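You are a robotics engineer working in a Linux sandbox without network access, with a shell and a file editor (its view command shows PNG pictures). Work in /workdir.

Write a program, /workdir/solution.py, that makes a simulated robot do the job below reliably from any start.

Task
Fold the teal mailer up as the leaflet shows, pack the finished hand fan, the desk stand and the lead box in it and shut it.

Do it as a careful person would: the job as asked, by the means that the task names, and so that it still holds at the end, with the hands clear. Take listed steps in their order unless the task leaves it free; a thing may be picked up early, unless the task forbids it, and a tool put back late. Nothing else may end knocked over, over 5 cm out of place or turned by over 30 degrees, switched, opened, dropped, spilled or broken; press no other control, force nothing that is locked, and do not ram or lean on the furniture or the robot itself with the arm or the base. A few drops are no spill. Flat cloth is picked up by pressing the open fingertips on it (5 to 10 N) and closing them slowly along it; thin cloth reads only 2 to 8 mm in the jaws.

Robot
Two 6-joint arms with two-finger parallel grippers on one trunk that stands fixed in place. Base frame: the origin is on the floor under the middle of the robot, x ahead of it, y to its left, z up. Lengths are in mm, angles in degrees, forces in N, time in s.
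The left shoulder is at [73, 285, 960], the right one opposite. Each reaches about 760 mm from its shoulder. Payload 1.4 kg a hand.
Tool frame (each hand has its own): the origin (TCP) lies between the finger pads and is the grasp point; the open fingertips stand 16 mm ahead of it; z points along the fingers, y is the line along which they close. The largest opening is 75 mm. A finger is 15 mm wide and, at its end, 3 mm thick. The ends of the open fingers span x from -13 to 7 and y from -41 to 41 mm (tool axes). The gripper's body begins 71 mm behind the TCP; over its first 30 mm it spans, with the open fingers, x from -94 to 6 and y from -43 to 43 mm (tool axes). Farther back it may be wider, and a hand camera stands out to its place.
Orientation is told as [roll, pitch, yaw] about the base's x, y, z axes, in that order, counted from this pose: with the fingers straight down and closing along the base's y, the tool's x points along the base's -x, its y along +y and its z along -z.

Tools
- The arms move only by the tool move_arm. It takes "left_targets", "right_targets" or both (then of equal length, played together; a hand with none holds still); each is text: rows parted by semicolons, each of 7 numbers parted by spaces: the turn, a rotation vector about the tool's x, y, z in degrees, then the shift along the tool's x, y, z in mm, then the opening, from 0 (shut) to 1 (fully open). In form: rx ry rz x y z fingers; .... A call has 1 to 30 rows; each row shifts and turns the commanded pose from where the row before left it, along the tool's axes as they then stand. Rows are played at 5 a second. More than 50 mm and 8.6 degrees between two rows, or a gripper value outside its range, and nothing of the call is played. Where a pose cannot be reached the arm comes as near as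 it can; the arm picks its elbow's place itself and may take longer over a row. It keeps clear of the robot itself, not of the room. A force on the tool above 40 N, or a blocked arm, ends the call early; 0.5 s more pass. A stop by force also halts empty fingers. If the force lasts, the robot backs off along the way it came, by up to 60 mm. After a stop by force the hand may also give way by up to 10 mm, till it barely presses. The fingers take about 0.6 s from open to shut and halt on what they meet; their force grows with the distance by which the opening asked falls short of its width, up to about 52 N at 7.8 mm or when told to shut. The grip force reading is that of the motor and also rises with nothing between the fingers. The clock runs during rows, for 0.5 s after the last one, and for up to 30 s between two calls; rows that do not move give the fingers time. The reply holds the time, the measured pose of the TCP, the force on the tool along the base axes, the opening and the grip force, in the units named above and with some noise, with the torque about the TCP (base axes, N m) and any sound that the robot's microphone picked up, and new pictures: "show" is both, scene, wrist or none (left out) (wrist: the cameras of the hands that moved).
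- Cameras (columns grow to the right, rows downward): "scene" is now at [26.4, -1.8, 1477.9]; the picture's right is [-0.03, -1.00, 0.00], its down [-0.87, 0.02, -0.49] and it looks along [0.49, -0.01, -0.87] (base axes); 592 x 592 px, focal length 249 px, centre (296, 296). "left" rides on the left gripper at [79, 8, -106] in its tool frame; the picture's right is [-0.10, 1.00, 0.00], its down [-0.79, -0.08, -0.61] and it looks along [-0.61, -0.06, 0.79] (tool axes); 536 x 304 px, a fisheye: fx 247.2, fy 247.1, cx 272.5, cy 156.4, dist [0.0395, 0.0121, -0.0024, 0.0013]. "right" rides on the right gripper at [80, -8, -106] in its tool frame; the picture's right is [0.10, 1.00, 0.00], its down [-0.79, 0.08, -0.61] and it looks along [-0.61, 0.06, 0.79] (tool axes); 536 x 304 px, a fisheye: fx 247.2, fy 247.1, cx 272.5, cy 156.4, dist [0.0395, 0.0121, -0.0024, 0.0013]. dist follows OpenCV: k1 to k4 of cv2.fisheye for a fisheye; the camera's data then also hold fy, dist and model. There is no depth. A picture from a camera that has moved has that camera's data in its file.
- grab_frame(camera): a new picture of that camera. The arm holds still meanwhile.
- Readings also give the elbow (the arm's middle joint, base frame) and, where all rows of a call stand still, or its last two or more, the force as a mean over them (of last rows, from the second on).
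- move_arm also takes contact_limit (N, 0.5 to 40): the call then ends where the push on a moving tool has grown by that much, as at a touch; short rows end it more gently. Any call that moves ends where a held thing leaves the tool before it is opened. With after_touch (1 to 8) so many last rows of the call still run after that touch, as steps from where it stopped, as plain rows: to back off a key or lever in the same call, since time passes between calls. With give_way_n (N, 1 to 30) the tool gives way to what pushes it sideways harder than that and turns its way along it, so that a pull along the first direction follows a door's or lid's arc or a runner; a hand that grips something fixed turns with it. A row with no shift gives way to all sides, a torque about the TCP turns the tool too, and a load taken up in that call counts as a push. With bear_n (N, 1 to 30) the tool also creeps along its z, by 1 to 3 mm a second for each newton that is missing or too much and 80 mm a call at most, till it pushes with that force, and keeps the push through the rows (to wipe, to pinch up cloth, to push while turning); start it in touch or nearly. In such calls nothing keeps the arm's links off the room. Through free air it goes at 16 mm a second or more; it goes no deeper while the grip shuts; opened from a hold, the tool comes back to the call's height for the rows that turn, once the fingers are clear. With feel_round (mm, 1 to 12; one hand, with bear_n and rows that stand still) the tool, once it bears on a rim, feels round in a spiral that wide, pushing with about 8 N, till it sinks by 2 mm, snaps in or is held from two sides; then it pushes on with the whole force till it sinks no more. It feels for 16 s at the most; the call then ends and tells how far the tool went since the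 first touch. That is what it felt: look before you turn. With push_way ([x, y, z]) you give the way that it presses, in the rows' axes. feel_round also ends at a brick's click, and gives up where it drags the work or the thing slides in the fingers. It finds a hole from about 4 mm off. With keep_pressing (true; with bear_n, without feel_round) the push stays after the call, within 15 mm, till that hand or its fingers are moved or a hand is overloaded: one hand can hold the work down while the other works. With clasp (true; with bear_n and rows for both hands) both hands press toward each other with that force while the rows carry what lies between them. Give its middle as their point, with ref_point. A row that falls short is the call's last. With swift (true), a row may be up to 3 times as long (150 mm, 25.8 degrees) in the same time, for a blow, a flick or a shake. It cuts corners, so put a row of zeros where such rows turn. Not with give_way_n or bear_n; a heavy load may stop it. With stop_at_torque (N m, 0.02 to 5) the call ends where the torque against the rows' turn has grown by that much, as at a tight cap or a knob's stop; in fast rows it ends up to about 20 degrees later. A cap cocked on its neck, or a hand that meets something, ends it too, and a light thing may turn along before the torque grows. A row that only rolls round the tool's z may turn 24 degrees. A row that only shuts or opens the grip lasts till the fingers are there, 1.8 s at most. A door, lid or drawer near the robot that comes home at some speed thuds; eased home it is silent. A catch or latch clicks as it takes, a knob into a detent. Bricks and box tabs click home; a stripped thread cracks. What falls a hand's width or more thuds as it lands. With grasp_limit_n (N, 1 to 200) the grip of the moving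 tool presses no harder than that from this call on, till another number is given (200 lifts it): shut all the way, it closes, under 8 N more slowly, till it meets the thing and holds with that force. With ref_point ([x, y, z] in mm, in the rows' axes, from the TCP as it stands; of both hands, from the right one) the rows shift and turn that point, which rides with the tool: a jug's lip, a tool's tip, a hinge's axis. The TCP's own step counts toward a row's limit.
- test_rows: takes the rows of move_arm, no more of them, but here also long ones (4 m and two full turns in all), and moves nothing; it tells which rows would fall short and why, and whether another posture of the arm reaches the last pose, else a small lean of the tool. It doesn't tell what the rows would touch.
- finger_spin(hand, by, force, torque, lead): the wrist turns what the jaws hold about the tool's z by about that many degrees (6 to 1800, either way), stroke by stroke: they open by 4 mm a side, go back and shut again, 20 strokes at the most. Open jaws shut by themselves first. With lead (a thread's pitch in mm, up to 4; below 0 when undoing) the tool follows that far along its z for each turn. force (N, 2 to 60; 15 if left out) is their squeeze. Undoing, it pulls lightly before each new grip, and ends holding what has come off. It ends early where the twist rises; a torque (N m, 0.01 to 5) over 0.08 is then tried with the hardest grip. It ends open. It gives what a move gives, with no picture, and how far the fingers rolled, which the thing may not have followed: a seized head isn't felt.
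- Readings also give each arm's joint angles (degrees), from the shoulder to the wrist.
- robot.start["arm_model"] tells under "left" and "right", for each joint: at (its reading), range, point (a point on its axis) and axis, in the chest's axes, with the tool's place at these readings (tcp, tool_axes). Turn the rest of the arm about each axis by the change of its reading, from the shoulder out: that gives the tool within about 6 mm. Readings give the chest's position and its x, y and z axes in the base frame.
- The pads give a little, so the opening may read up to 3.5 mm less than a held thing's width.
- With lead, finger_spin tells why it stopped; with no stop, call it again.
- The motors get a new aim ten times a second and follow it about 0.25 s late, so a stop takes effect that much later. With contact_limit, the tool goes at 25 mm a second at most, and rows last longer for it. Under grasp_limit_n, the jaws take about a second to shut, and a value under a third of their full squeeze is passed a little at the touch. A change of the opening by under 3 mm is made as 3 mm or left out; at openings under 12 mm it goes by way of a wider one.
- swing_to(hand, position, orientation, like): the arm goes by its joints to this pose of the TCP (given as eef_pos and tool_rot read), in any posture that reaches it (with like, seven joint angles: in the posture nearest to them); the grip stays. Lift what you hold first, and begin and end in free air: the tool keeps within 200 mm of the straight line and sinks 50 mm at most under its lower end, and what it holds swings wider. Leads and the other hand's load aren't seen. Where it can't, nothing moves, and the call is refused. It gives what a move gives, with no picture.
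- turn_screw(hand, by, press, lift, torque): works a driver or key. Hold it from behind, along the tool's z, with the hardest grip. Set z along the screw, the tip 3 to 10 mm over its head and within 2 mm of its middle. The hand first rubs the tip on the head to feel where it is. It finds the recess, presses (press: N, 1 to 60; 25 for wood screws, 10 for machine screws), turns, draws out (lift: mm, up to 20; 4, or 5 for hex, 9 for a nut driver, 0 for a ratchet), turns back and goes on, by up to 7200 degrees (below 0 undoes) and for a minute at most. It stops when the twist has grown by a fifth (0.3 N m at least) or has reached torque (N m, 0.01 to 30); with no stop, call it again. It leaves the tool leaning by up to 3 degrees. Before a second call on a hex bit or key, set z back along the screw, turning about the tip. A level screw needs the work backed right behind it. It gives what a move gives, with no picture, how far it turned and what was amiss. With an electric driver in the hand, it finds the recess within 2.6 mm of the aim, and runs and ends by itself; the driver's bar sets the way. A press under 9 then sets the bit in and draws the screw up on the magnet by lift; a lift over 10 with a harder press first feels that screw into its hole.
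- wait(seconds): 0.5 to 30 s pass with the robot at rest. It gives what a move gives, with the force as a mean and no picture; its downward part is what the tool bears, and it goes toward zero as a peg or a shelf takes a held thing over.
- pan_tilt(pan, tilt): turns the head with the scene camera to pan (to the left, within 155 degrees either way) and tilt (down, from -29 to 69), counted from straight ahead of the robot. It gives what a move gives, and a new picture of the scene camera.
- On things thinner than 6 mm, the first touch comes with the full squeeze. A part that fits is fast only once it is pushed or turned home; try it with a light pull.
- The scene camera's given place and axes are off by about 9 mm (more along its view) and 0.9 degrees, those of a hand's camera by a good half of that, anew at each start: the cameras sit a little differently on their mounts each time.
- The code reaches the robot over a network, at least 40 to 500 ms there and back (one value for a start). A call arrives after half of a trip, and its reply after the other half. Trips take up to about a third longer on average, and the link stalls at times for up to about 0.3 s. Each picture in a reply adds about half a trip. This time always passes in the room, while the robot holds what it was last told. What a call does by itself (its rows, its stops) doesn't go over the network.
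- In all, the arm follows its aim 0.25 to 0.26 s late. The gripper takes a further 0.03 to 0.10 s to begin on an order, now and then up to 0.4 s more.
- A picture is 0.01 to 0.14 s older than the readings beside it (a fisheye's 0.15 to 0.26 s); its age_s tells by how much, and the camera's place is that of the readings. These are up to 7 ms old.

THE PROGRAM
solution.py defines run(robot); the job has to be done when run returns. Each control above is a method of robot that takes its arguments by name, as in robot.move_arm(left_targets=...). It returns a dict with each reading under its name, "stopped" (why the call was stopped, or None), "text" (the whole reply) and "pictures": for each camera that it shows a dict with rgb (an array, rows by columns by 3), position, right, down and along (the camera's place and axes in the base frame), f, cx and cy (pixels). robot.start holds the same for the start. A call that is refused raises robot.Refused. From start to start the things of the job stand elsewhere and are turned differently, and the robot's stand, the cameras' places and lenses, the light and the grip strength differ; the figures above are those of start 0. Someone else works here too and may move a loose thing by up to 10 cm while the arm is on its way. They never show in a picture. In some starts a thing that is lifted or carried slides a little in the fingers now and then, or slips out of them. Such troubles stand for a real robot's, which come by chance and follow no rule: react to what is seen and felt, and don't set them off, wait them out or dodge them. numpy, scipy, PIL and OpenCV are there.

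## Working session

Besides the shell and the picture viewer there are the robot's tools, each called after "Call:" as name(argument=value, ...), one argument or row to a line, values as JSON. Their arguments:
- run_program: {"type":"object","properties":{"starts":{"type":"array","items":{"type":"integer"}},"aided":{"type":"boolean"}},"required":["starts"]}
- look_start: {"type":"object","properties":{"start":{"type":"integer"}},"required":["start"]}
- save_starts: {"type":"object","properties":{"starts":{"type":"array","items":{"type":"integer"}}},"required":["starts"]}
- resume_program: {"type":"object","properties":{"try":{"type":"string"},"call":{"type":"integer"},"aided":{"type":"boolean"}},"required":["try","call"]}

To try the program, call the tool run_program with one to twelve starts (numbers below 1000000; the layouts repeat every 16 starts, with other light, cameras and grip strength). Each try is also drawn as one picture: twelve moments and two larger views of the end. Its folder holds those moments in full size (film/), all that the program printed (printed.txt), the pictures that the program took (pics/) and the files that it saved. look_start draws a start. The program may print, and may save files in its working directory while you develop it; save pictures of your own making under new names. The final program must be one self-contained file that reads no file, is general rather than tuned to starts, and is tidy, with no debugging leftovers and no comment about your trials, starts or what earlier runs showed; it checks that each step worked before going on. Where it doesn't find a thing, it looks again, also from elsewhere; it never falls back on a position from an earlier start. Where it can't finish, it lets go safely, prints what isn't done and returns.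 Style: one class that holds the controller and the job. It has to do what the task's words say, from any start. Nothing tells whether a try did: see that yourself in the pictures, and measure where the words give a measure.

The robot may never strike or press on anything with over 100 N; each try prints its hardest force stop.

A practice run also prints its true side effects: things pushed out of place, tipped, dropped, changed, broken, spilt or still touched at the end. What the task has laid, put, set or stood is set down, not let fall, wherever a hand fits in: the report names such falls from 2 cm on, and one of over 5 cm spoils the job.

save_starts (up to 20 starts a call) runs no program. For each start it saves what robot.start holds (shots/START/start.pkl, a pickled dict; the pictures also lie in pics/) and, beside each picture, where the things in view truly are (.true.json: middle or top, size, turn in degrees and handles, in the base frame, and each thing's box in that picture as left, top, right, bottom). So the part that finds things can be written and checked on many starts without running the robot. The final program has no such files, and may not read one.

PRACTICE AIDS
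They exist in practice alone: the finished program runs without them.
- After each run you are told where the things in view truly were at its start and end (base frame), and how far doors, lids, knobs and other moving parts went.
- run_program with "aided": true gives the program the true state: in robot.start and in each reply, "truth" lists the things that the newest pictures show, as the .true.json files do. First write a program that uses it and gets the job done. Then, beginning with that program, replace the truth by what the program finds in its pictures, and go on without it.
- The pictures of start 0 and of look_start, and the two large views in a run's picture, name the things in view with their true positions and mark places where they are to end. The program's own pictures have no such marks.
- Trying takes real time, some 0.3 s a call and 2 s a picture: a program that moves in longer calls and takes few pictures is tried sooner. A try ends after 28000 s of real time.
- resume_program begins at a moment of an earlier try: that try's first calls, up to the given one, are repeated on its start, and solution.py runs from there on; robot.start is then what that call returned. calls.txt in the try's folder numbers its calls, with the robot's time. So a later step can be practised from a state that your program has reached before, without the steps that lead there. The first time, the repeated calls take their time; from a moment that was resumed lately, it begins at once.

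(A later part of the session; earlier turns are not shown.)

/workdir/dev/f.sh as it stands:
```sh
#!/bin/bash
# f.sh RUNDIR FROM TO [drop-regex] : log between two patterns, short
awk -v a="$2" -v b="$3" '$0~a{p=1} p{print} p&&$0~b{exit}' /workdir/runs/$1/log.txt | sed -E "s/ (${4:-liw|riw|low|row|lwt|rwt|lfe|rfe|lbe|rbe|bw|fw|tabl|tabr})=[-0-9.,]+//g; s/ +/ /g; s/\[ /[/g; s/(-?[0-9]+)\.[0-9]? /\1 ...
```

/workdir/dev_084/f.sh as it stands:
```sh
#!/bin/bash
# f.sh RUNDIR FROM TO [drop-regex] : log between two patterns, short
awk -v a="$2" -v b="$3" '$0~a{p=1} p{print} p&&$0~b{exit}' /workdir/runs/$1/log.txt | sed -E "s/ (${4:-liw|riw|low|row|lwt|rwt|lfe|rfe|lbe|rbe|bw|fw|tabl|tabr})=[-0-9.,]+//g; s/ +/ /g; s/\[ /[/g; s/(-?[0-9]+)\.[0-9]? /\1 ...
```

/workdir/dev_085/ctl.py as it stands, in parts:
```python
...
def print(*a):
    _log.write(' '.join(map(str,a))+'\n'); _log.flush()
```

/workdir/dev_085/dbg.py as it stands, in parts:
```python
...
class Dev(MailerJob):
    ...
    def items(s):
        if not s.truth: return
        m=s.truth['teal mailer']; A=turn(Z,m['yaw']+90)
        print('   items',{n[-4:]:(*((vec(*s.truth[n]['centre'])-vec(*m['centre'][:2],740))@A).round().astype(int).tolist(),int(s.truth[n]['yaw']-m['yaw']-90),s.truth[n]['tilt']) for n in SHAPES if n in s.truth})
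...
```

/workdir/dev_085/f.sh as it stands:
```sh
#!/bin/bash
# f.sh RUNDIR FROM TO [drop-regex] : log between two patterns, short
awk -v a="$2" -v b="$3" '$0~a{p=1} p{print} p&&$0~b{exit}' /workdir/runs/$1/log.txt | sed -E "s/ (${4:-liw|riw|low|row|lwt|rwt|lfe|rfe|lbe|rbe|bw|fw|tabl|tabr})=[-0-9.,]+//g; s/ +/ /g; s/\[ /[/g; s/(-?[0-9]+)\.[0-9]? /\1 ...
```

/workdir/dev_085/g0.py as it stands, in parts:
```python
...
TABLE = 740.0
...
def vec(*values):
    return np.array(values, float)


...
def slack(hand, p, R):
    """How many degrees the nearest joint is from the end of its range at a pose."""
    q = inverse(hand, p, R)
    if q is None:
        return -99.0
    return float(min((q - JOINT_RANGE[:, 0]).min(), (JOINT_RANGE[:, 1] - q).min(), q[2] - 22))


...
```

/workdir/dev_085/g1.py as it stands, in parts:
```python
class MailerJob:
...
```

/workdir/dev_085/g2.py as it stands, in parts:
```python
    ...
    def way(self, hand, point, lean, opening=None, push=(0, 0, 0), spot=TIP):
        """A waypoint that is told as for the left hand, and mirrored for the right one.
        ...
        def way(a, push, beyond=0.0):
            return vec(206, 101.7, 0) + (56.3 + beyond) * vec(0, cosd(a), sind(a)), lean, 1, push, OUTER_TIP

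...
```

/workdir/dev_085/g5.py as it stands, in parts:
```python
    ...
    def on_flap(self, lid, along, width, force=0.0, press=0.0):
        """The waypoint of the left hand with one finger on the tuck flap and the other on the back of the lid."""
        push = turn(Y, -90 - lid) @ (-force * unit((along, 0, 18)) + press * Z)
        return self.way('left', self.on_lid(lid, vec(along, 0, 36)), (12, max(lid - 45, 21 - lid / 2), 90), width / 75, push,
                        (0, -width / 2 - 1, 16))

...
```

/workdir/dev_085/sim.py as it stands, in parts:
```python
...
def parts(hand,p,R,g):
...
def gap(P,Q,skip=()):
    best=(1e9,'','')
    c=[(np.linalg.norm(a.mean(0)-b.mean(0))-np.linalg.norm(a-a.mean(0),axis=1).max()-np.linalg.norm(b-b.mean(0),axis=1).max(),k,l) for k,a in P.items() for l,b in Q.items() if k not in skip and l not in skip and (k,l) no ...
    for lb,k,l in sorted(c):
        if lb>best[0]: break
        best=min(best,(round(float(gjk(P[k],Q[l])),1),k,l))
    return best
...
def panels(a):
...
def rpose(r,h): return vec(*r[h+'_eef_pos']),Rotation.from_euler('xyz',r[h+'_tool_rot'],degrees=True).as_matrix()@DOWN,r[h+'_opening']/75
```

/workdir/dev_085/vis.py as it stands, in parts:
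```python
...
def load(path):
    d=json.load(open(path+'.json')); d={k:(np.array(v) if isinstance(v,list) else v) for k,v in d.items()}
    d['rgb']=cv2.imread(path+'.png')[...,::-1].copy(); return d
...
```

```bash
cd /workdir; sed -n 17,300p dev/g2.py
```

```text
    def hold(self, hand, point, lean, force=11):
        """Press the box's floor down with the shut fingertips."""
        x, y = point
        self.go(hand, ((x, y + 40, 100), lean, 0), step=40)
        if not self.angles:
            self.locate()
        self.land(hand, (x, y, 3), lean, 0, TIP)
        self.go(hand, ((x, y, 3), lean, 0, (0, 0, -force)), step=6)
        self.held = hand, (x, y), lean, force

    def let_go(self):
        hand, (x, y), lean, _ = self.held
        self.go(hand, ((x, y, 3), lean), ((x, y + 40, 100), lean), step=35)
        self.held = None

    def land(self, hand, point, lean, opening, spot, force=4):
        """Bring a spot of the tool down on what lies at a point, slowly at the end."""
        point, free = vec(*point), (0, 0, 0)
        self.go(hand, (point + 28 * Z, lean, opening, free, spot), step=22)
        self.go(hand, (point + 11 * Z, lean, opening, free, spot), step=9)
        self.go(hand, (point, lean, opening, (0, 0, -force), spot), step=3.5)

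    def pry_wing(self, hand, lean, force):
        """Bend a flat wing by a fingertip that presses on its cut edge, so that it stays a little off the table."""
        def way(a, push, beyond=0.0):
            return vec(206, 101.7, 0) + (56.3 + beyond) * vec(0, cosd(a), sind(a)), lean, 1, push, OUTER_TIP

        self.land(hand, way(0, 0, 8)[0], lean, 1, OUTER_TIP, 1.5)
        self.go(hand, way(0, -2.5 * Z, 5), way(0, -force * Y - 2.5 * Z), step=4)
        self.go(hand, *[way(a, -force * (1 - a / 90) * Y + Z * min(a / 8, 1.5)) for a in np.linspace(0, 26, 9)[1:]], step=4)
        self.call('wait', seconds=1)
        self.note_step('pried', hand, OUTER_TIP)
        self.go(hand, way(22, -0.4 * force * Y), way(18, (0, 0, 0), 14), step=6)
        self.note_step('left', hand, OUTER_TIP)

    def scoop_wing(self, hand, lean):
        """Get the outer finger under a wing and raise it between the two."""
        def way(a, push, radius):
            return vec(206, 101.7, 0) + radius * vec(0, cosd(a), sind(a)), lean, 0.4, push, (0, 15, 16)

        self.land(hand, way(0, 0, 65)[0], lean, 0.4, (0, 15, 16), 1.5)
        self.go(hand, way(0, -2 * Z, 59), way(0, -5 * Y - 2 * Z, 54), step=4)
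        self.go(hand, *[way(a, (a / 14 - 5) * Y + Z * min(a / 8, 1.5), 54 - a / 4.5) for a in np.linspace(0, 48, 9)[1:]], step=4)
        self.note_step('scooped', hand, (0, 15, 16))

    def carry(self, x, y, yaw, grip):
        """Slide the mailer to a place with both hands, which are on it at the given waypoints."""
        def spots():
            return np.array([self.to_base(self.where(hand))[:2] for hand in HANDS])

        first, start = spots(), np.r_[self.origin[:2], self.yaw]
        aim = now = start
        for _ in range(3):
            rest = vec(x, y, yaw) - now
            if np.linalg.norm(rest * (1, 1, 3)) < 6:
                break
            ways = {hand: [] for hand in HANDS}
            for *place, self.yaw in np.linspace(aim, aim + rest, 2 + int(abs(rest[2]) / 6))[1:]:
                self.origin = vec(*place, TABLE)
                for hand in HANDS:
                    p, R, opening, push = grip(hand)
                    drag = p - (ways[hand] or [self.goal[hand]])[-1][0]
                    ways[hand].append((p, R, opening, push + 3.5 * drag / (np.linalg.norm(drag) + 2)))
            self.move(**ways, step=10)
            aim, last = aim + rest, spots()
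            spin = np.angle(complex(*(last[1] - last[0])) / complex(*(first[1] - first[0])), deg=True)
            now = np.r_[last.mean(0) + turn(Z, spin)[:2, :2] @ (start[:2] - first.mean(0)), start[2] + spin]
            self.debug('carried', now)
        self.origin, self.yaw = vec(*now[:2], TABLE), now[2]
        self.move(**{hand: [grip(hand)] for hand in HANDS}, step=10)

    def both(self, *points, **options):
        return self.move(**{hand: [self.way(hand, *point) for point in points] for hand in HANDS}, **options)

    def slide_box(self, x, y, yaw):
        """Slide the mailer over the table under the shut fingertips of both hands."""
        def way(hand, out, height, force=0):
            lean = turn(Z, -SIDE[hand] * self.yaw) @ leaning(20, 5, 78)
            return self.way(hand, (along[hand], 150 + out, height), lean, 0, -force * Z)

        def both(*points, step):
            self.move(**{hand: [way(hand, *point) for point in points] for hand in HANDS}, step=step)

        most = -15 if self.angles.get('back') else 105
        along = {hand: np.clip(305 - self.to_base((0, 150 * SIDE[hand], 0))[0], -15, most) for hand in HANDS}
        both((50, 110), step=40)
        self.locate()
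        both((0, 32), step=22)
        both((0, 15), step=9)
        both((0, 3, 5), step=3.5)
        self.carry(x, y, yaw, lambda hand: way(hand, 0, 3, 5))
        both((0, 3), (50, 110), step=25)
        self.locate()
        self.note_step('slid', 'left')

    def place_box(self, place):
        """Slide the mailer till it lies at a place, a little askew: raising the lid will draw it round."""
        yaw = -3 * SIDE[self.first]
        for _ in range(3):
            if np.linalg.norm(self.origin - place) < 14 and abs(self.yaw - yaw) < 4:
                return
            self.slide_box(*place[:2], yaw)

    def relax(self, hand):
        """Take the hand's present pose as its goal, so that it no longer pulls."""
        self.move(**{hand: [(*self.pose(hand), None, np.zeros(3))]})

    @staticmethod
    def on_wing(wall, wing, twist, opening=0.0, push=(0, 0, 0), back=0.0, lid=0.0, lag=0.0, farther=0.0):
        """The waypoint of a hand that has the lid by a wing, at these angles of back wall and wing.

        The hand may lag behind the lid's turn, and hold it farther from its crease than is usual.
        """
        R = turn(Z, -twist) @ turn(X, -90) @ DOWN
        point = vec(np.interp(twist, (0, 21), (73, 56)) + farther, 101.7, 0)
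        point = point + turn(X, wing) @ ((36 if twist < -5 else 26) * Y - back * R[:, 2])
        T = turn(Y, -wall - lid)
        return (vec(64 + 65 * cosd(wall), 0, 1.5 + 65 * sind(wall)) + T @ point,
                turn(Y, lag) @ T @ turn(X, wing) @ R, opening, push, (0, 0, 4))

    @staticmethod
    def on_front_wall(wall, opening=0.0, push=(0, 0, 0), back=0.0, tilt=0.0, flat=0.0):
        """The waypoint of a hand that has the front wall, with the floor tilted up about the back wall's crease."""
        R = turn(Y, tilt + wall - 90) @ leaning(33, 0, 90)
        point = vec(64, 0, 1.5) + turn(Y, tilt) @ (vec(-128, 68, 0) + 44 * vec(-cosd(wall - flat), 0, sind(wall - flat)))
        return point - back * R[:, 2], R, opening, push, (0, 0, 4)

    def pinch(self, point, *hands, widest=6):
        """Shut the fingers at a waypoint, and tell whether card is between them."""
        self.move(**{hand: [self.way(hand, *point)] * 4 for hand in hands}, grasp_limit_n=200)
        if min(self.reading[hand + '_grasp_force'] for hand in hands) < 15:
            self.call('wait', seconds=1)
        return all(1 < self.reading[hand + '_opening'] < widest for hand in hands)

    def take_wing(self, hand):
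        """Pry up one of the lid's wings and pinch it."""
        way = self.on_wing
        self.hold(OTHER[hand], (190, 70), (25, 15, 60))
        twist = np.interp(self.origin[0], (315, 385), (-12, -20))
        steep = way(0, 73, twist)[1]
        for force in (10.5, 0, 12, 0, 9, 13):
            self.go(hand, ((197, 170, 70), steep, 1, (0, 0, 0), OUTER_TIP), step=40)
            if force:
                self.pry_wing(hand, steep, force)
            self.scoop_wing(hand, steep)
            self.go(hand, way(0, 58, twist, 0.2, back=14), way(0, 58, twist, 0.2), step=6)
            if self.pinch(way(0, 58, twist), hand):
                self.note_step('pinch', hand)
                self.let_go()
                return twist
            self.go(hand, way(0, 58, twist, 0.4, back=40), step=15)
            self.locate()
        raise Failed('the wing was missed')

    def lift_lid(self, hand, twist):
        """Raise lid and back wall so far that the wing can be taken anew, with the hand turned for the rest."""
        way = self.on_wing
        self.go(hand, *[way(a, np.interp(a, (20, 45, 65), (58, 45, 32)), twist,
                            push=min(a / 25, 2 + a / 60) * vec(-sind(a), 0, cosd(a))) for a in np.linspace(5, 64, 12)], step=12)
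        self.call('wait', seconds=3)
        self.note_step('bw 64', hand)
        self.go(hand, way(45, 33, twist), way(27, 33, twist), *[way(26, 33, twist, 0.4, back=back) for back in (0, 0, 55)], step=14)
        self.angles.update({'back': 21, 'lid': 3, hand + '_wing': 28})

    def pinch_wing(self, hand, twist):
        """Look how the raised lid stands, and pinch its wing."""
        def way(opening=0.0, back=0.0):
            wall, wing, lid = (self.angles[name] for name in ('back', hand + '_wing', 'lid'))
            return self.on_wing(wall, max(wing, 4), twist, opening, back=back, lid=lid)

        for _ in range(3):
            self.go(hand, ((110 - max(self.angles['back'] - 30, 0), 270, 165), (45, 10, 20), 0.6), step=35)
            self.locate(back=8, lid=5, **{hand + '_wing': 8})
            self.go(hand, way(0.6, 60), step=35)
            self.go(hand, way(0.6), step=14)
            self.settle(hand, within=4, tries=2)
            if self.pinch(way(), hand):
                self.note_step('wing again', hand)
                return
            self.go(hand, way(0.6), way(0.6), way(0.6, 60), step=14)
        raise Failed('the wing was missed')

    def round_crease(self, hand):
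        """The distance and the angle of a hand's pinch from the back wall's crease."""
        x, _, z = self.where(hand, (0, 0, 4)) - (64, 0, 1.5)
        return math.hypot(x, z), math.degrees(math.atan2(z, x))

    def bend_back_wall(self, hand, twist, far, back):
        """Bend the back wall by the pinched wing, hold it there, and let it come back.

        The hand pushes along the arc only, and lags in its turn, so that the lid's crease stays straight.
        """
        def way(wall, force=0.0, down=0.0, lag=0.0):
            return self.on_wing(wall, np.interp(wall, (45, 65, 90, 150), (28, 18, 2, -12)), twist,
                                push=force * vec(-sind(wall), 0, cosd(wall)) - down * Z, lag=lag, farther=farther)

        radius, start = self.round_crease(hand)
        farther = np.clip(radius - 65 - np.interp(twist, (0, 21), (73, 56)), -10, 10)
        extra, kink = 0.0, max(self.angles['lid'] - 5, 0)
        walls = np.arange(far, start + 4, -6)[::-1]
        for part in np.array_split(walls, math.ceil(len(walls) / 4)):
            self.go(hand, *[way(a, np.interp(a, (25, 60, 90), (1.5, 4, 5)) + extra, np.interp(a, (70, 100, 125, 155), (0, 1.5, 1.5, 6)),
                                np.interp(a, (40, 100), (0, 10)) + kink) for a in part], step=12)
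            extra = np.clip(extra + 0.4 * (part[-1] - self.round_crease(hand)[1]), -2, 5)
            self.note_step(f'bw {part[-1]:.0f} at {self.round_crease(hand)[1]:.0f} {extra:.1f}', hand)
        if far > 120:
            self.go(hand, way(far + 3, 7.5 + max(extra, 0) / 2, 7, 10 + kink), step=8)
        self.call('wait', seconds=6 if far > 120 else 3)
        self.note_step('held', hand)
        self.go(hand, *[way(a, max(a - 100, 0) / 15, 1.0, max(a - 90, 0) / 8) for a in np.linspace(far - 10, back, 5)], step=18)
        self.angles.update({'back': back - 4, 'lid': 4, hand + '_wing': 0 if far > 120 else 20})
        self.note_step('back', hand)

    def hold_floor(self, hand):
        self.hold(hand, (4, 166), (23, 18, -50))

    def raise_back_wall(self, hand):
        """Bend the back wall so far that it springs back to about upright; the hand keeps the wing."""
        twist = self.take_wing(hand)
        self.hold_floor(OTHER[hand])
        self.lift_lid(hand, twist)
        twist = np.interp(self.origin[0], (315, 385), (14, 2))
        self.pinch_wing(hand, twist)
        self.bend_back_wall(hand, twist, 90, 48)
        self.go(hand, *[self.on_wing(48, 26, twist, 0.5, back=back) for back in (0, 0, 60)], step=16)
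        self.locate(back=10, lid=5, **{hand + '_wing': 10})
        if self.origin[0] < self.work[0] - 22 or abs(self.yaw) > 8:
            self.let_go()
            self.note_step('half up', hand)
            self.place_box(self.work)
            self.hold_floor(OTHER[hand])
        self.pinch_wing(hand, 21)
        for far in (158, 162, 162):
            self.bend_back_wall(hand, 21, far, 90)
            self.locate(back=15, lid=15)
            if self.angles['back'] > 74 and self.angles['lid'] < 16:
                return
        raise Failed('the back wall does not stay up')
```

```bash
cd /workdir; W=210 dev/f.sh 085_start4 "MARK wings in" "mailer is" | sed -E 's/ (lwing|rwing)=[0-9]+//g'; W=210 dev/f.sh 085_start5 "MARK wings in" "mailer is" | sed -E 's/ (lwing|rwing)=[0-9]+//g' | tail -14;  W=200 dev/f.sh 085_start13 "MARK cleared" "wing again"
```

```text
== MARK wings in call 505 t 745.1
 locate[509] d= [0 -1] -0 q 0.64 0.05 
 locate[509] d= [1 -1] -0 q 0.81 0.04 lid=32-4 flap=66+1
[510 749s] side view: l [-5 216 111] e=[2 1 -3] F=[0 0 0] o=75 | box 414 -16 4 0 l=32 tf=66 
[513 758s] A: l [-36 -0 150] e=[-2 -0 -3] F=[0 -0 2] o=53 | box 413 -16 4 0 l=42 tf=66 
 # 514 left hand out of reach, row 7 (row 7: the arm would meet the other arm; short by 7 mm and 1 degrees)
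 # 515 left hand out of reach, row 1 (row 1: the arm would meet the other arm; short by 16 mm and 2 degrees)
 # 516 left hand out of reach, row 1 (row 1: the arm would meet the other arm; short by 22 mm and 3 degrees)
 # 518 left hand out of reach, row 1 (row 1: the arm would meet the other arm; short by 7 mm and 1 degrees)
[519 764s] 47 [117 48] [76 -5 37] [0 0 0 -0 1 0 ]: l [-43 1 112] e=[0 -0 -0] F=[-4 1 3] o=51 | box 419 -13 2 0 l=55 tf=110 
[523 767s] 53 [113 52] [77 -5 37] [-0 -0 0 -2 2 0 ]: l [-42 2 102] e=[-0 2 1] F=[-5 -0 1] o=51 | box 423 -13 1 0 l=59 tf=119 
[528 771s] 60 [102 56] [71 -6 38 ] [1 -0 -0 -0 -2 0 ]: l [-34 -4 92] e=[10 -4 3] F=[-2 3 1] o=51 | box 422 -14 1 0 l=54 tf=130 
[533 775s] 66 [105 62] [71 -7 38] [1 0 0 2 -4 1 ]: l [-38 -6 82] e=[8 -6 4] F=[-1 0 5 ] o=51 | box 420 -15 2 0 l=62 tf=127 
[535 776s] 72 [110 72] [72 -7 38] [1 0 0 2 -4 1 ]: l [-45 -2 65] e=[1 -2 0] F=[1 -1 2] o=51 | box 420 -15 2 0 l=70 tf=127 
[537 778s] turned: l [11 -3 95] e=[14 -3 9] F=[-1 2 4] o=69 | box 418 -15 1 0 l=64 tf=104 
[540 786s] pressed: l [2 0 69] e=[8 0 0] F=[-0 -0 13] o=74 | box 418 -15 1 0 l=91 tf=89 
[543 792s] off: l [-21 129 211] e=[0 -0 1] F=[1 -1 1] o=53 | box 417 -15 1 0 l=91 tf=89 
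 locate[547] d= [1 -1] 0 q 0.16 0.05 
 locate[547] d= [0 -2] 0 q 0.49 0.02 lid=91+0 flap=89+1
[548 795s] side view: l [-20 213 114 ] e=[0 -0 -1 ] F=[-0 -0 0] o=74 | box 417 -15 1 0 l=91 tf=89 
== MARK shut call 548 t 795.4
The mailer is folded, packed and shut.
[492 711s] A: l [-37 -1 150] e=[-2 -1 -3] F=[0 -0 2] o=54 | box 406 -23 5 0 l=42 tf=67 
[498 717s] 47 [111 47] [77 -4 37] [-0 -1 -0 -0 1 -0]: l [-36 1 111] e=[0 1 -0] F=[-5 -0 0] o=51 | box 414 -21 3 0 l=54 tf=119 
[503 720s] 53 [103 51] [74 -4 38 ] [0 -0 -0 0 -1 0]: l [-32 1 101 ] e=[9 1 -0] F=[-2 3 1] o=51 | box 415 -20 3 0 l=54 tf=124 
[508 724s] 60 [109 58] [72 -4 37] [1 -0 -0 -1 -3 0]: l [-41 2 90] e=[3 2 1] F=[-2 4 7] o=51 | box 415 -20 3 0 l=59 tf=124 
[510 725s] 66 [109 65] [72 -4 37] [1 -0 -0 -1 -3 0]: l [-44 1 77 ] e=[2 1 -0] F=[-1 0 3] o=51 | box 415 -20 3 0 l=66 tf=126 
[512 727s] 72 [109 71] [73 -5 37] [1 -0 -0 -1 -3 0]: l [-44 1 65] e=[3 1 0] F=[-0 0 2 ] o=51 | box 415 -20 3 0 l=71 tf=126 
[514 729s] turned: l [10 -1 95 ] e=[13 -1 8] F=[-0 2 4] o=72 | box 413 -21 3 0 l=66 tf=103 
[517 736s] pressed: l [2 1 69] e=[8 1 0] F=[0 -0 13] o=74 | box 412 -21 3 0 l=91 tf=89 
[520 742s] off: l [-23 128 209] e=[-0 -2 -0] F=[1 -1 -0] o=54 | box 411 -21 3 0 l=91 tf=89 
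 locate[524] d= [0 0] -0 q 0.15 0.04 
 locate[524] d= [1 -2] -0 q 0.47 0.03 lid=91-4 flap=89+1
[525 746s] side view: l [-20 210 111] e=[0 -1 -3] F=[0 -0 2] o=75 | box 411 -21 3 0 l=91 tf=89 
== MARK shut call 525 t 745.5
The mailer is folded, packed and shut.
== MARK cleared call 106 t 158.4
 locate[108] d= [1 0] 0 q 0.94 0.04 
carried [375 113 7]
carried [381 99 4]
 locate[116] d= [2 -0] -0 q 0.94 0.04 
[117 177s] slid: l [0 190 108] e=[5 -0 -1] F=[-0 0 0] o=0 | box 374 108 6 0 
== MARK prepare call 117 t 176.8
 locate[119] d= [2 -0] 0 q 0.94 0.04 
[131 203s] pried: r [191 -95 35] e=[-14 56 10] F=[-1 0 -1] o=74 | box 374 108 6 0 rwing=3 
[133 206s] left: r [211 -162 23] e=[5 5 2 ] F=[3 2 -0] o=74 | box 374 108 6 0 rwing=3 
 # 135 stopped in row 2 (right hand): at 40 N ; 
[140 220s] scooped: r [208 -147 31] e=[2 -16 -0] F=[-7 -6 0 ] o=29 | box 375 108 6 0 rwing=36 
[143 224s] pinch: r [207 -122 30] e=[1 -8 7] F=[-3 -5 3] o=2 | box 376 106 6 0 rwing=58 
 locate[146] d= [2 0] 0 q 0.94 0.05 
[153 247s] bw 64: r [116 -129 134] e=[2 -6 -0] F=[0 -2 0] o=2 | box 376 116 746 7 2 l=15 rwing=32 
 locate[156] d= [2 -0] 0 q 0 0.04 back=21-1 lid=4-1 right_wing=31+1
[162 262s] wing again: r [180 -113 55] e=[-6 0 -2] F=[1 0 0] o=2 | box 384 115 9 0 l=11 rwing=27 
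```

```bash
cd /workdir; sed -n 32,118p dev/g3.py; sed -n 78,100p dev/g7.py
```

```text
        self.locate()
        self.note_grip(self.grip[0], self.grip[3])
        self.steer(self.steady())

    def raise_front_wall(self, hand):
        """Tip the mailer back by its lid, take the front wall, set the floor down and bend the wall past upright."""
        other, way = OTHER[hand], self.on_front_wall
        self.let_go()
        self.origin, self.yaw = self.work + (-18, 10 * SIDE[hand], 0), 0.0
        self.go(other, *[self.on_wing(a, np.interp(a, (38, 80), (25, 0)), 21) for a in (78, 64, 50, 38)], step=14)
        self.note_step('tipped', other)
        away = [self.way(other, *self.on_wing(38, 25, 21, 0.3, back=back)) for back in (0, 0, 50)]
        self.angles.update({'floor': 35, 'back': 72, 'lid': 2, other + '_wing': 22})
        for _ in range(3):
            self.locate(floor=12, back=12)
            tilt = self.angles['floor']
            if tilt < 15:
                raise Failed('the mailer does not tip back')
            bend = 56 - tilt
            self.go(hand, way(bend, 0.9, back=70, tilt=tilt, flat=0.8 * bend), step=40)
            self.go(hand, way(bend, 0.9, tilt=tilt, flat=0.8 * bend), step=12)
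            if self.pinch(way(bend, tilt=tilt, flat=0.4 * bend), hand):
                break
            self.go(hand, *[way(bend, 0.9, back=back, tilt=tilt, flat=0.8 * bend) for back in (0, 0, 0, 70)], step=14)
        else:
            raise Failed('the front wall was missed')
        self.note_step('front pinch', hand)
        self.move(**{other: away + [self.way(other, (110, 290, 170), (35, 10, 20))]}, step=25)
        self.go(hand, *[way(90 - (90 - bend) * t / tilt, tilt=t, push=(0, 0, 9 * t / tilt - 9)) for t in np.linspace(tilt, 0, 5)[1:]], step=12)
        self.angles.update({'floor': 0, 'front': 88, other + '_wing': 12})
        self.locate(back=6, **{other + '_wing': 10})
        self.note_grip(hand)
        self.note_step('down', hand)
        self.steer(*[self.steady(a, 9) for a in (90, 100, 108)], step=10)
        self.call('wait', seconds=5)
        self.steer(self.steady(100, 6), self.steady(90, 4), step=14)
        self.note_step('fw 90', hand)
        if self.reading[hand + '_opening'] < 1:
            raise Failed('the front wall slipped out of the fingers')

    def fold_ears(self, hand, far=158):
        """Push the two ears on this hand's side far in, so that they spring back to square."""
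        for end, leans, height, ahead in ((1, [(46, 30, -15), (43, 34, -32), (42, 36, -40)], 32, 1.5),
                                          (-1, [(14, 14, 0), (12, 20, 0), (8, 6, 0)], 45, 15)):
            def way(a, radius=44, up=0.0, force=0.0):
                along, inward = vec(-end * sind(a), cosd(a), 0), vec(-end * cosd(a), -sind(a), 0)
                lean = [np.interp(a, (0, 90, 150), part) for part in zip(*leans)]
                return vec(64 * end, 109.8, height + up) + radius * along - 7 * inward, lean, 0, force * inward

            self.go(hand, ((60 * end, 235, 115), leans[0], 0), ((103 * end, 205, height + 18), leans[0]), step=35)
            aim = far - 22
            self.go(hand, way(-35, 54), *[way(a, force=1 + a / 100) for a in np.linspace(0, aim, 10)], step=14)
            for _ in range(3):
                x, y, _ = (self.where(hand) * (-end, SIDE[hand], 1)) + (64, -109.8, 0)
                short = far - math.degrees(math.atan2(x, y) % (2 * math.pi) + math.asin(ahead / math.hypot(x, y)))
                self.note_step(f'ear {end} {far - short:.0f}', hand)
                if short < 2:
                    break
                aim += min(short, 20)
                self.go(hand, way(aim, force=2.5), step=6)
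            self.call('wait', seconds=3)
            self.note_step(f'ear {end}', hand, cam=1)
            self.go(hand, way(120), way(90, up=15), ((0, 185, 95), (25, 24, 0)), step=20)
            self.note_step('ear left', hand)
        self.angles.update({hand + '_back_ear': 90, hand + '_front_ear': 90})

    def dress_back_wall(self, hand):
        """Set the back wall upright again where folding the ears has pushed it back."""
        way = self.on_wing
        self.steer(self.steady(70))
        self.follow_grip()
        self.angles.update({'front': 70, 'back': 72, 'lid': 2, hand + '_wing': 4})
        for far in (100, 108, 116):
            self.pinch_wing(hand, 21)
            lid = -np.clip(2 * self.angles['lid'] - 10, 0, 25)
            self.go(hand, *[way(a, -4, 21, push=2 * vec(-sind(a), 0, cosd(a)), lid=lid) for a in np.linspace(80, far, 4)], step=12)
            self.call('wait', seconds=4)
            self.note_step('dress', hand)
            self.go(hand, *[way(a, -4, 21, 0.8) for a in (100, 100, 92, 84)], step=12)
            self.go(hand, way(84, 0, 21, 0.8, back=65), ((50, 230, 160), (55, 15, 10), 0.8), ((0, 280, 120), (52, 10, 0), 0), step=25)
            self.angles.update({'back': 85, 'lid': 2, hand + '_wing': 3})
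            self.locate(back=6, lid=3)
            self.note_step('dressed', hand)
            if self.angles['back'] + 0.6 * min(self.angles['lid'], 5) > 82:
                return
        raise Failed('the back wall does not stay upright')

                 ('fold up the back and front walls', self.fold_walls),
                 ('fold in the ears and the side walls', self.fold_sides),
                 ('pack the desk stand, the lead box and the hand fan', self.pack_things),
                 ('tuck in the wings and the flap and shut the lid', self.shut)]
        try:
            while steps:
                steps[0][1]()
                self.mark(steps[0][1].__name__)
                steps.pop(0)
            print('The mailer is folded, packed and shut.')
        except (Failed, self.robot.Refused) as trouble:
            print(f'Stopped: {trouble}. Not done: ' + '; '.join(what for what, _ in steps) + '.')
            with contextlib.suppress(Failed, self.robot.Refused):
                self.let_go_of_all()
        with contextlib.suppress(Failed, self.robot.Refused):
            self.rise(*HANDS)
            self.park(*HANDS)
```

```bash
cd /workdir; cat > dev/t8.py <<'E'
exec(open('/workdir/dev/sim.py').read())
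for run,calls in (('085_start4',range(512,524)),('085_start5',range(492,500))):
  D=pickle.load(open(f'/workdir/runs/{run}/rec.pkl','rb'))
  for r in D['rec']:
    if r['n'] in calls and r['control']=='move_arm':
        c=r['cmd']; x=r['r']
        print(r['n'],gap(parts('left',*c['left'],0.7),parts('right',*c['right'],0)),gap(parts('left',*rpose(x,'left')),parts('right',*rpose(x,'right'))),c['left'][0]-x['left_eef_pos'],c['right'][0]-x['right_eef_pos'])
s=MailerJob.__new__(MailerJob); s.origin=vec(415,-20,TABLE); s.yaw=0
A=dict(fw=90,bw=90,low=90,lwt=90,liw=90,row=90,rwt=90,riw=90,lfe=90,rfe=90,lbe=90,rbe=90,lid=45,tf=100,llw=88,rlw=88)
Q={k:v+s.origin for k,v in panels(A).items()}
L=s.on_flap(45,106,52); L=(L[0]+vec(25,0,-15),L[1])
for lean in ((48,-4,25),(55,-4,25),(55,-10,25),(55,-4,0),(60,-8,10),(48,-12,25),(52,-10,40),(58,-10,40)):
  for z in (40,32):
    R=s.way('right',(73,6,z),lean,0)[:2]; P=parts('right',*R,0); Pb={k:v for k,v in P.items() if k not in('f+','f-')}
    print(lean,z,gap(parts('left',*L,0.7),P),gap(Pb,Q),round(min(v[:,2].min() for v in P.values())-TABLE),round(max(v[:,0].max() for v in P.values())-415),round(slack('right',*R)))
E
python3 dev/t8.py
```

```text
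512 (14.0, 'm5', 'fore') (21.2, 'm5', 'fore') [ -6.7  -2.4 -14.1] [ 2.7  3.7 10. ]
514 (9.3, 'm5', 'fore') (16.6, 'm5', 'fore') [ 22.2   1.6 -14.5] [-5.7  4.1  7.7]
515 (9.0, 'm5', 'fore') (16.6, 'm5', 'fore') [ 22.3   1.8 -14.4] [-6.7  4.2  7.4]
516 (8.7, 'm5', 'fore') (16.4, 'm5', 'fore') [ 22.2   1.9 -14. ] [-7.8  4.3  7.2]
517 (15.8, 'f+', 'plate') (21.1, 'm5', 'fore') [29.6  7.8 -4.7] [-11.1   3.5   6.6]
518 (9.8, 'f+', 'plate') (20.4, 'm5', 'fore') [ 32.7   6.2 -11.6] [-11.6   3.5   6.4]
520 (15.6, 'f+', 'plate') (23.3, 'm5', 'fore') [31.6  3.7  4.8] [-11.9   3.4   6.4]
521 (15.7, 'f+', 'plate') (24.0, 'm5', 'fore') [39.3  4.5 10.6] [-13.4   3.5   6.2]
522 (8.0, 'f+root', 'l4') (25.1, 'm5', 'fore') [46.5 -2.  18.3] [-15.5   3.1   5.9]
493 (9.6, 'f+root', 'plate') (23.2, 'm5', 'fore') [ 28.9  11.  -23.5] [-8.2  2.8  7.4]
494 (23.7, 'm5', 'fore') (26.3, 'm5', 'fore') [23.9  7.3 -1.5] [-8.2  2.7  7.4]
495 (23.8, 'm5', 'fore') (26.3, 'm5', 'fore') [36.8  5.  11.7] [-10.4   2.1   6.8]
496 (22.4, 'f+root', 'l4') (26.5, 'm5', 'fore') [40.6  5.4 16.2] [-11.8   1.7   6.2]
497 (21.6, 'f+root', 'l4') (27.0, 'm5', 'fore') [39.8  4.4 17.3] [-12.7   1.7   5.9]
499 (28.1, 'f+', 'plate') (32.8, 'm5', 'fore') [28.2  2.5  7.4] [-13.7   1.6   5.7]
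(48, -4, 25) 40 (22.8, 'f+root', 'plate') (8.7, 'cam', 'rlw') 36 217 41
(48, -4, 25) 32 (26.4, 'f+', 'plate') (6.2, 'f-root', 'lid') 28 217 41
(55, -4, 25) 40 (32.7, 'f+', 'plate') (6.3, 'f-root', 'lid') 36 217 35
(55, -4, 25) 32 (36.2, 'f+', 'plate') (2.7, 'f+root', 'lid') 28 217 35
(55, -10, 25) 40 (36.2, 'f+', 'plate') (11.4, 'f-root', 'bw') 36 234 32
(55, -10, 25) 32 (39.8, 'f+', 'plate') (8.2, 'f+root', 'bw') 28 234 32
(55, -4, 0) 40 (34.8, 'f+root', 'plate') (0.0, 'cam', 'rlw') 37 220 34
(55, -4, 0) 32 (38.7, 'f+', 'plate') (0.0, 'cam', 'rlw') 29 220 34
(60, -8, 10) 40 (42.4, 'f+', 'plate') (6.2, 'f-root', 'bw') 37 230 28
(60, -8, 10) 32 (45.9, 'f+', 'plate') (5.2, 'f+root', 'bw') 29 230 28
(48, -12, 25) 40 (28.0, 'f+root', 'plate') (13.3, 'cam', 'rlw') 37 240 19
(48, -12, 25) 32 (31.7, 'f+', 'plate') (13.1, 'cam', 'rlw') 29 240 20
(52, -10, 40) 40 (30.2, 'f+root', 'plate') (13.9, 'f+root', 'lid') 35 229 33
(52, -10, 40) 32 (34.8, 'f+', 'plate') (8.8, 'f+root', 'lid') 27 229 33
(58, -10, 40) 40 (37.8, 'f+root', 'plate') (9.7, 'f+root', 'lid') 35 228 30
(58, -10, 40) 32 (42.3, 'f+', 'plate') (4.8, 'f+root', 'lid') 27 228 30
```

```bash
cd /workdir; ls; wc -l dev/g*.py; cat dev/mk.py; cat dev/all.py
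```

```text
__pycache__
dev
dev_079
dev_083
dev_084
dev_085
dev_bak_073
pics
runs
shots
solution.py
start0
view
  331 dev/g0.py
  392 dev/g1.py
  254 dev/g2.py
  208 dev/g3.py
  240 dev/g4.py
  195 dev/g5.py
  133 dev/g6.py
   94 dev/g7.py
   16 dev/geo.py
 1863 total
#!/usr/bin/env python3
# mk.py exp.py [run_dir call]  -> builds a development solution.py
import sys,pickle,base64,glob
src=''.join(open(f).read() for f in sorted(glob.glob('/workdir/dev/g[0-8].py')))+open('/workdir/dev/dbg.py').read()+'\n'+open('/workdir/dev/'+sys.argv[1]).read()
if len(sys.argv)>2:
    run=sorted(glob.glob(f'/workdir/runs/{sys.argv[2]}*'))[0]
    sn=pickle.load(open(run+'/rec.pkl','rb'))['snaps']; n=int(sys.argv[3]) if len(sys.argv)>3 else max(sn)
    src+='\nSTATE=%r\n'%base64.b64encode(sn[n]).decode(); print(run.split('/')[-1],'call',n)
open('/workdir/solution.py','w').write(src); compile(src,'s','exec')
def exp(s):
    if globals().get('STATE') and s.reading['t']>1:
        s.clicks=0; s.locate(left_wing=8,right_wing=8,lid=10,flap=10); s.shut_lid()
    else: s.do_job()
    s.call('wait',seconds=3); s.note_step('end','left'); s.items()
```

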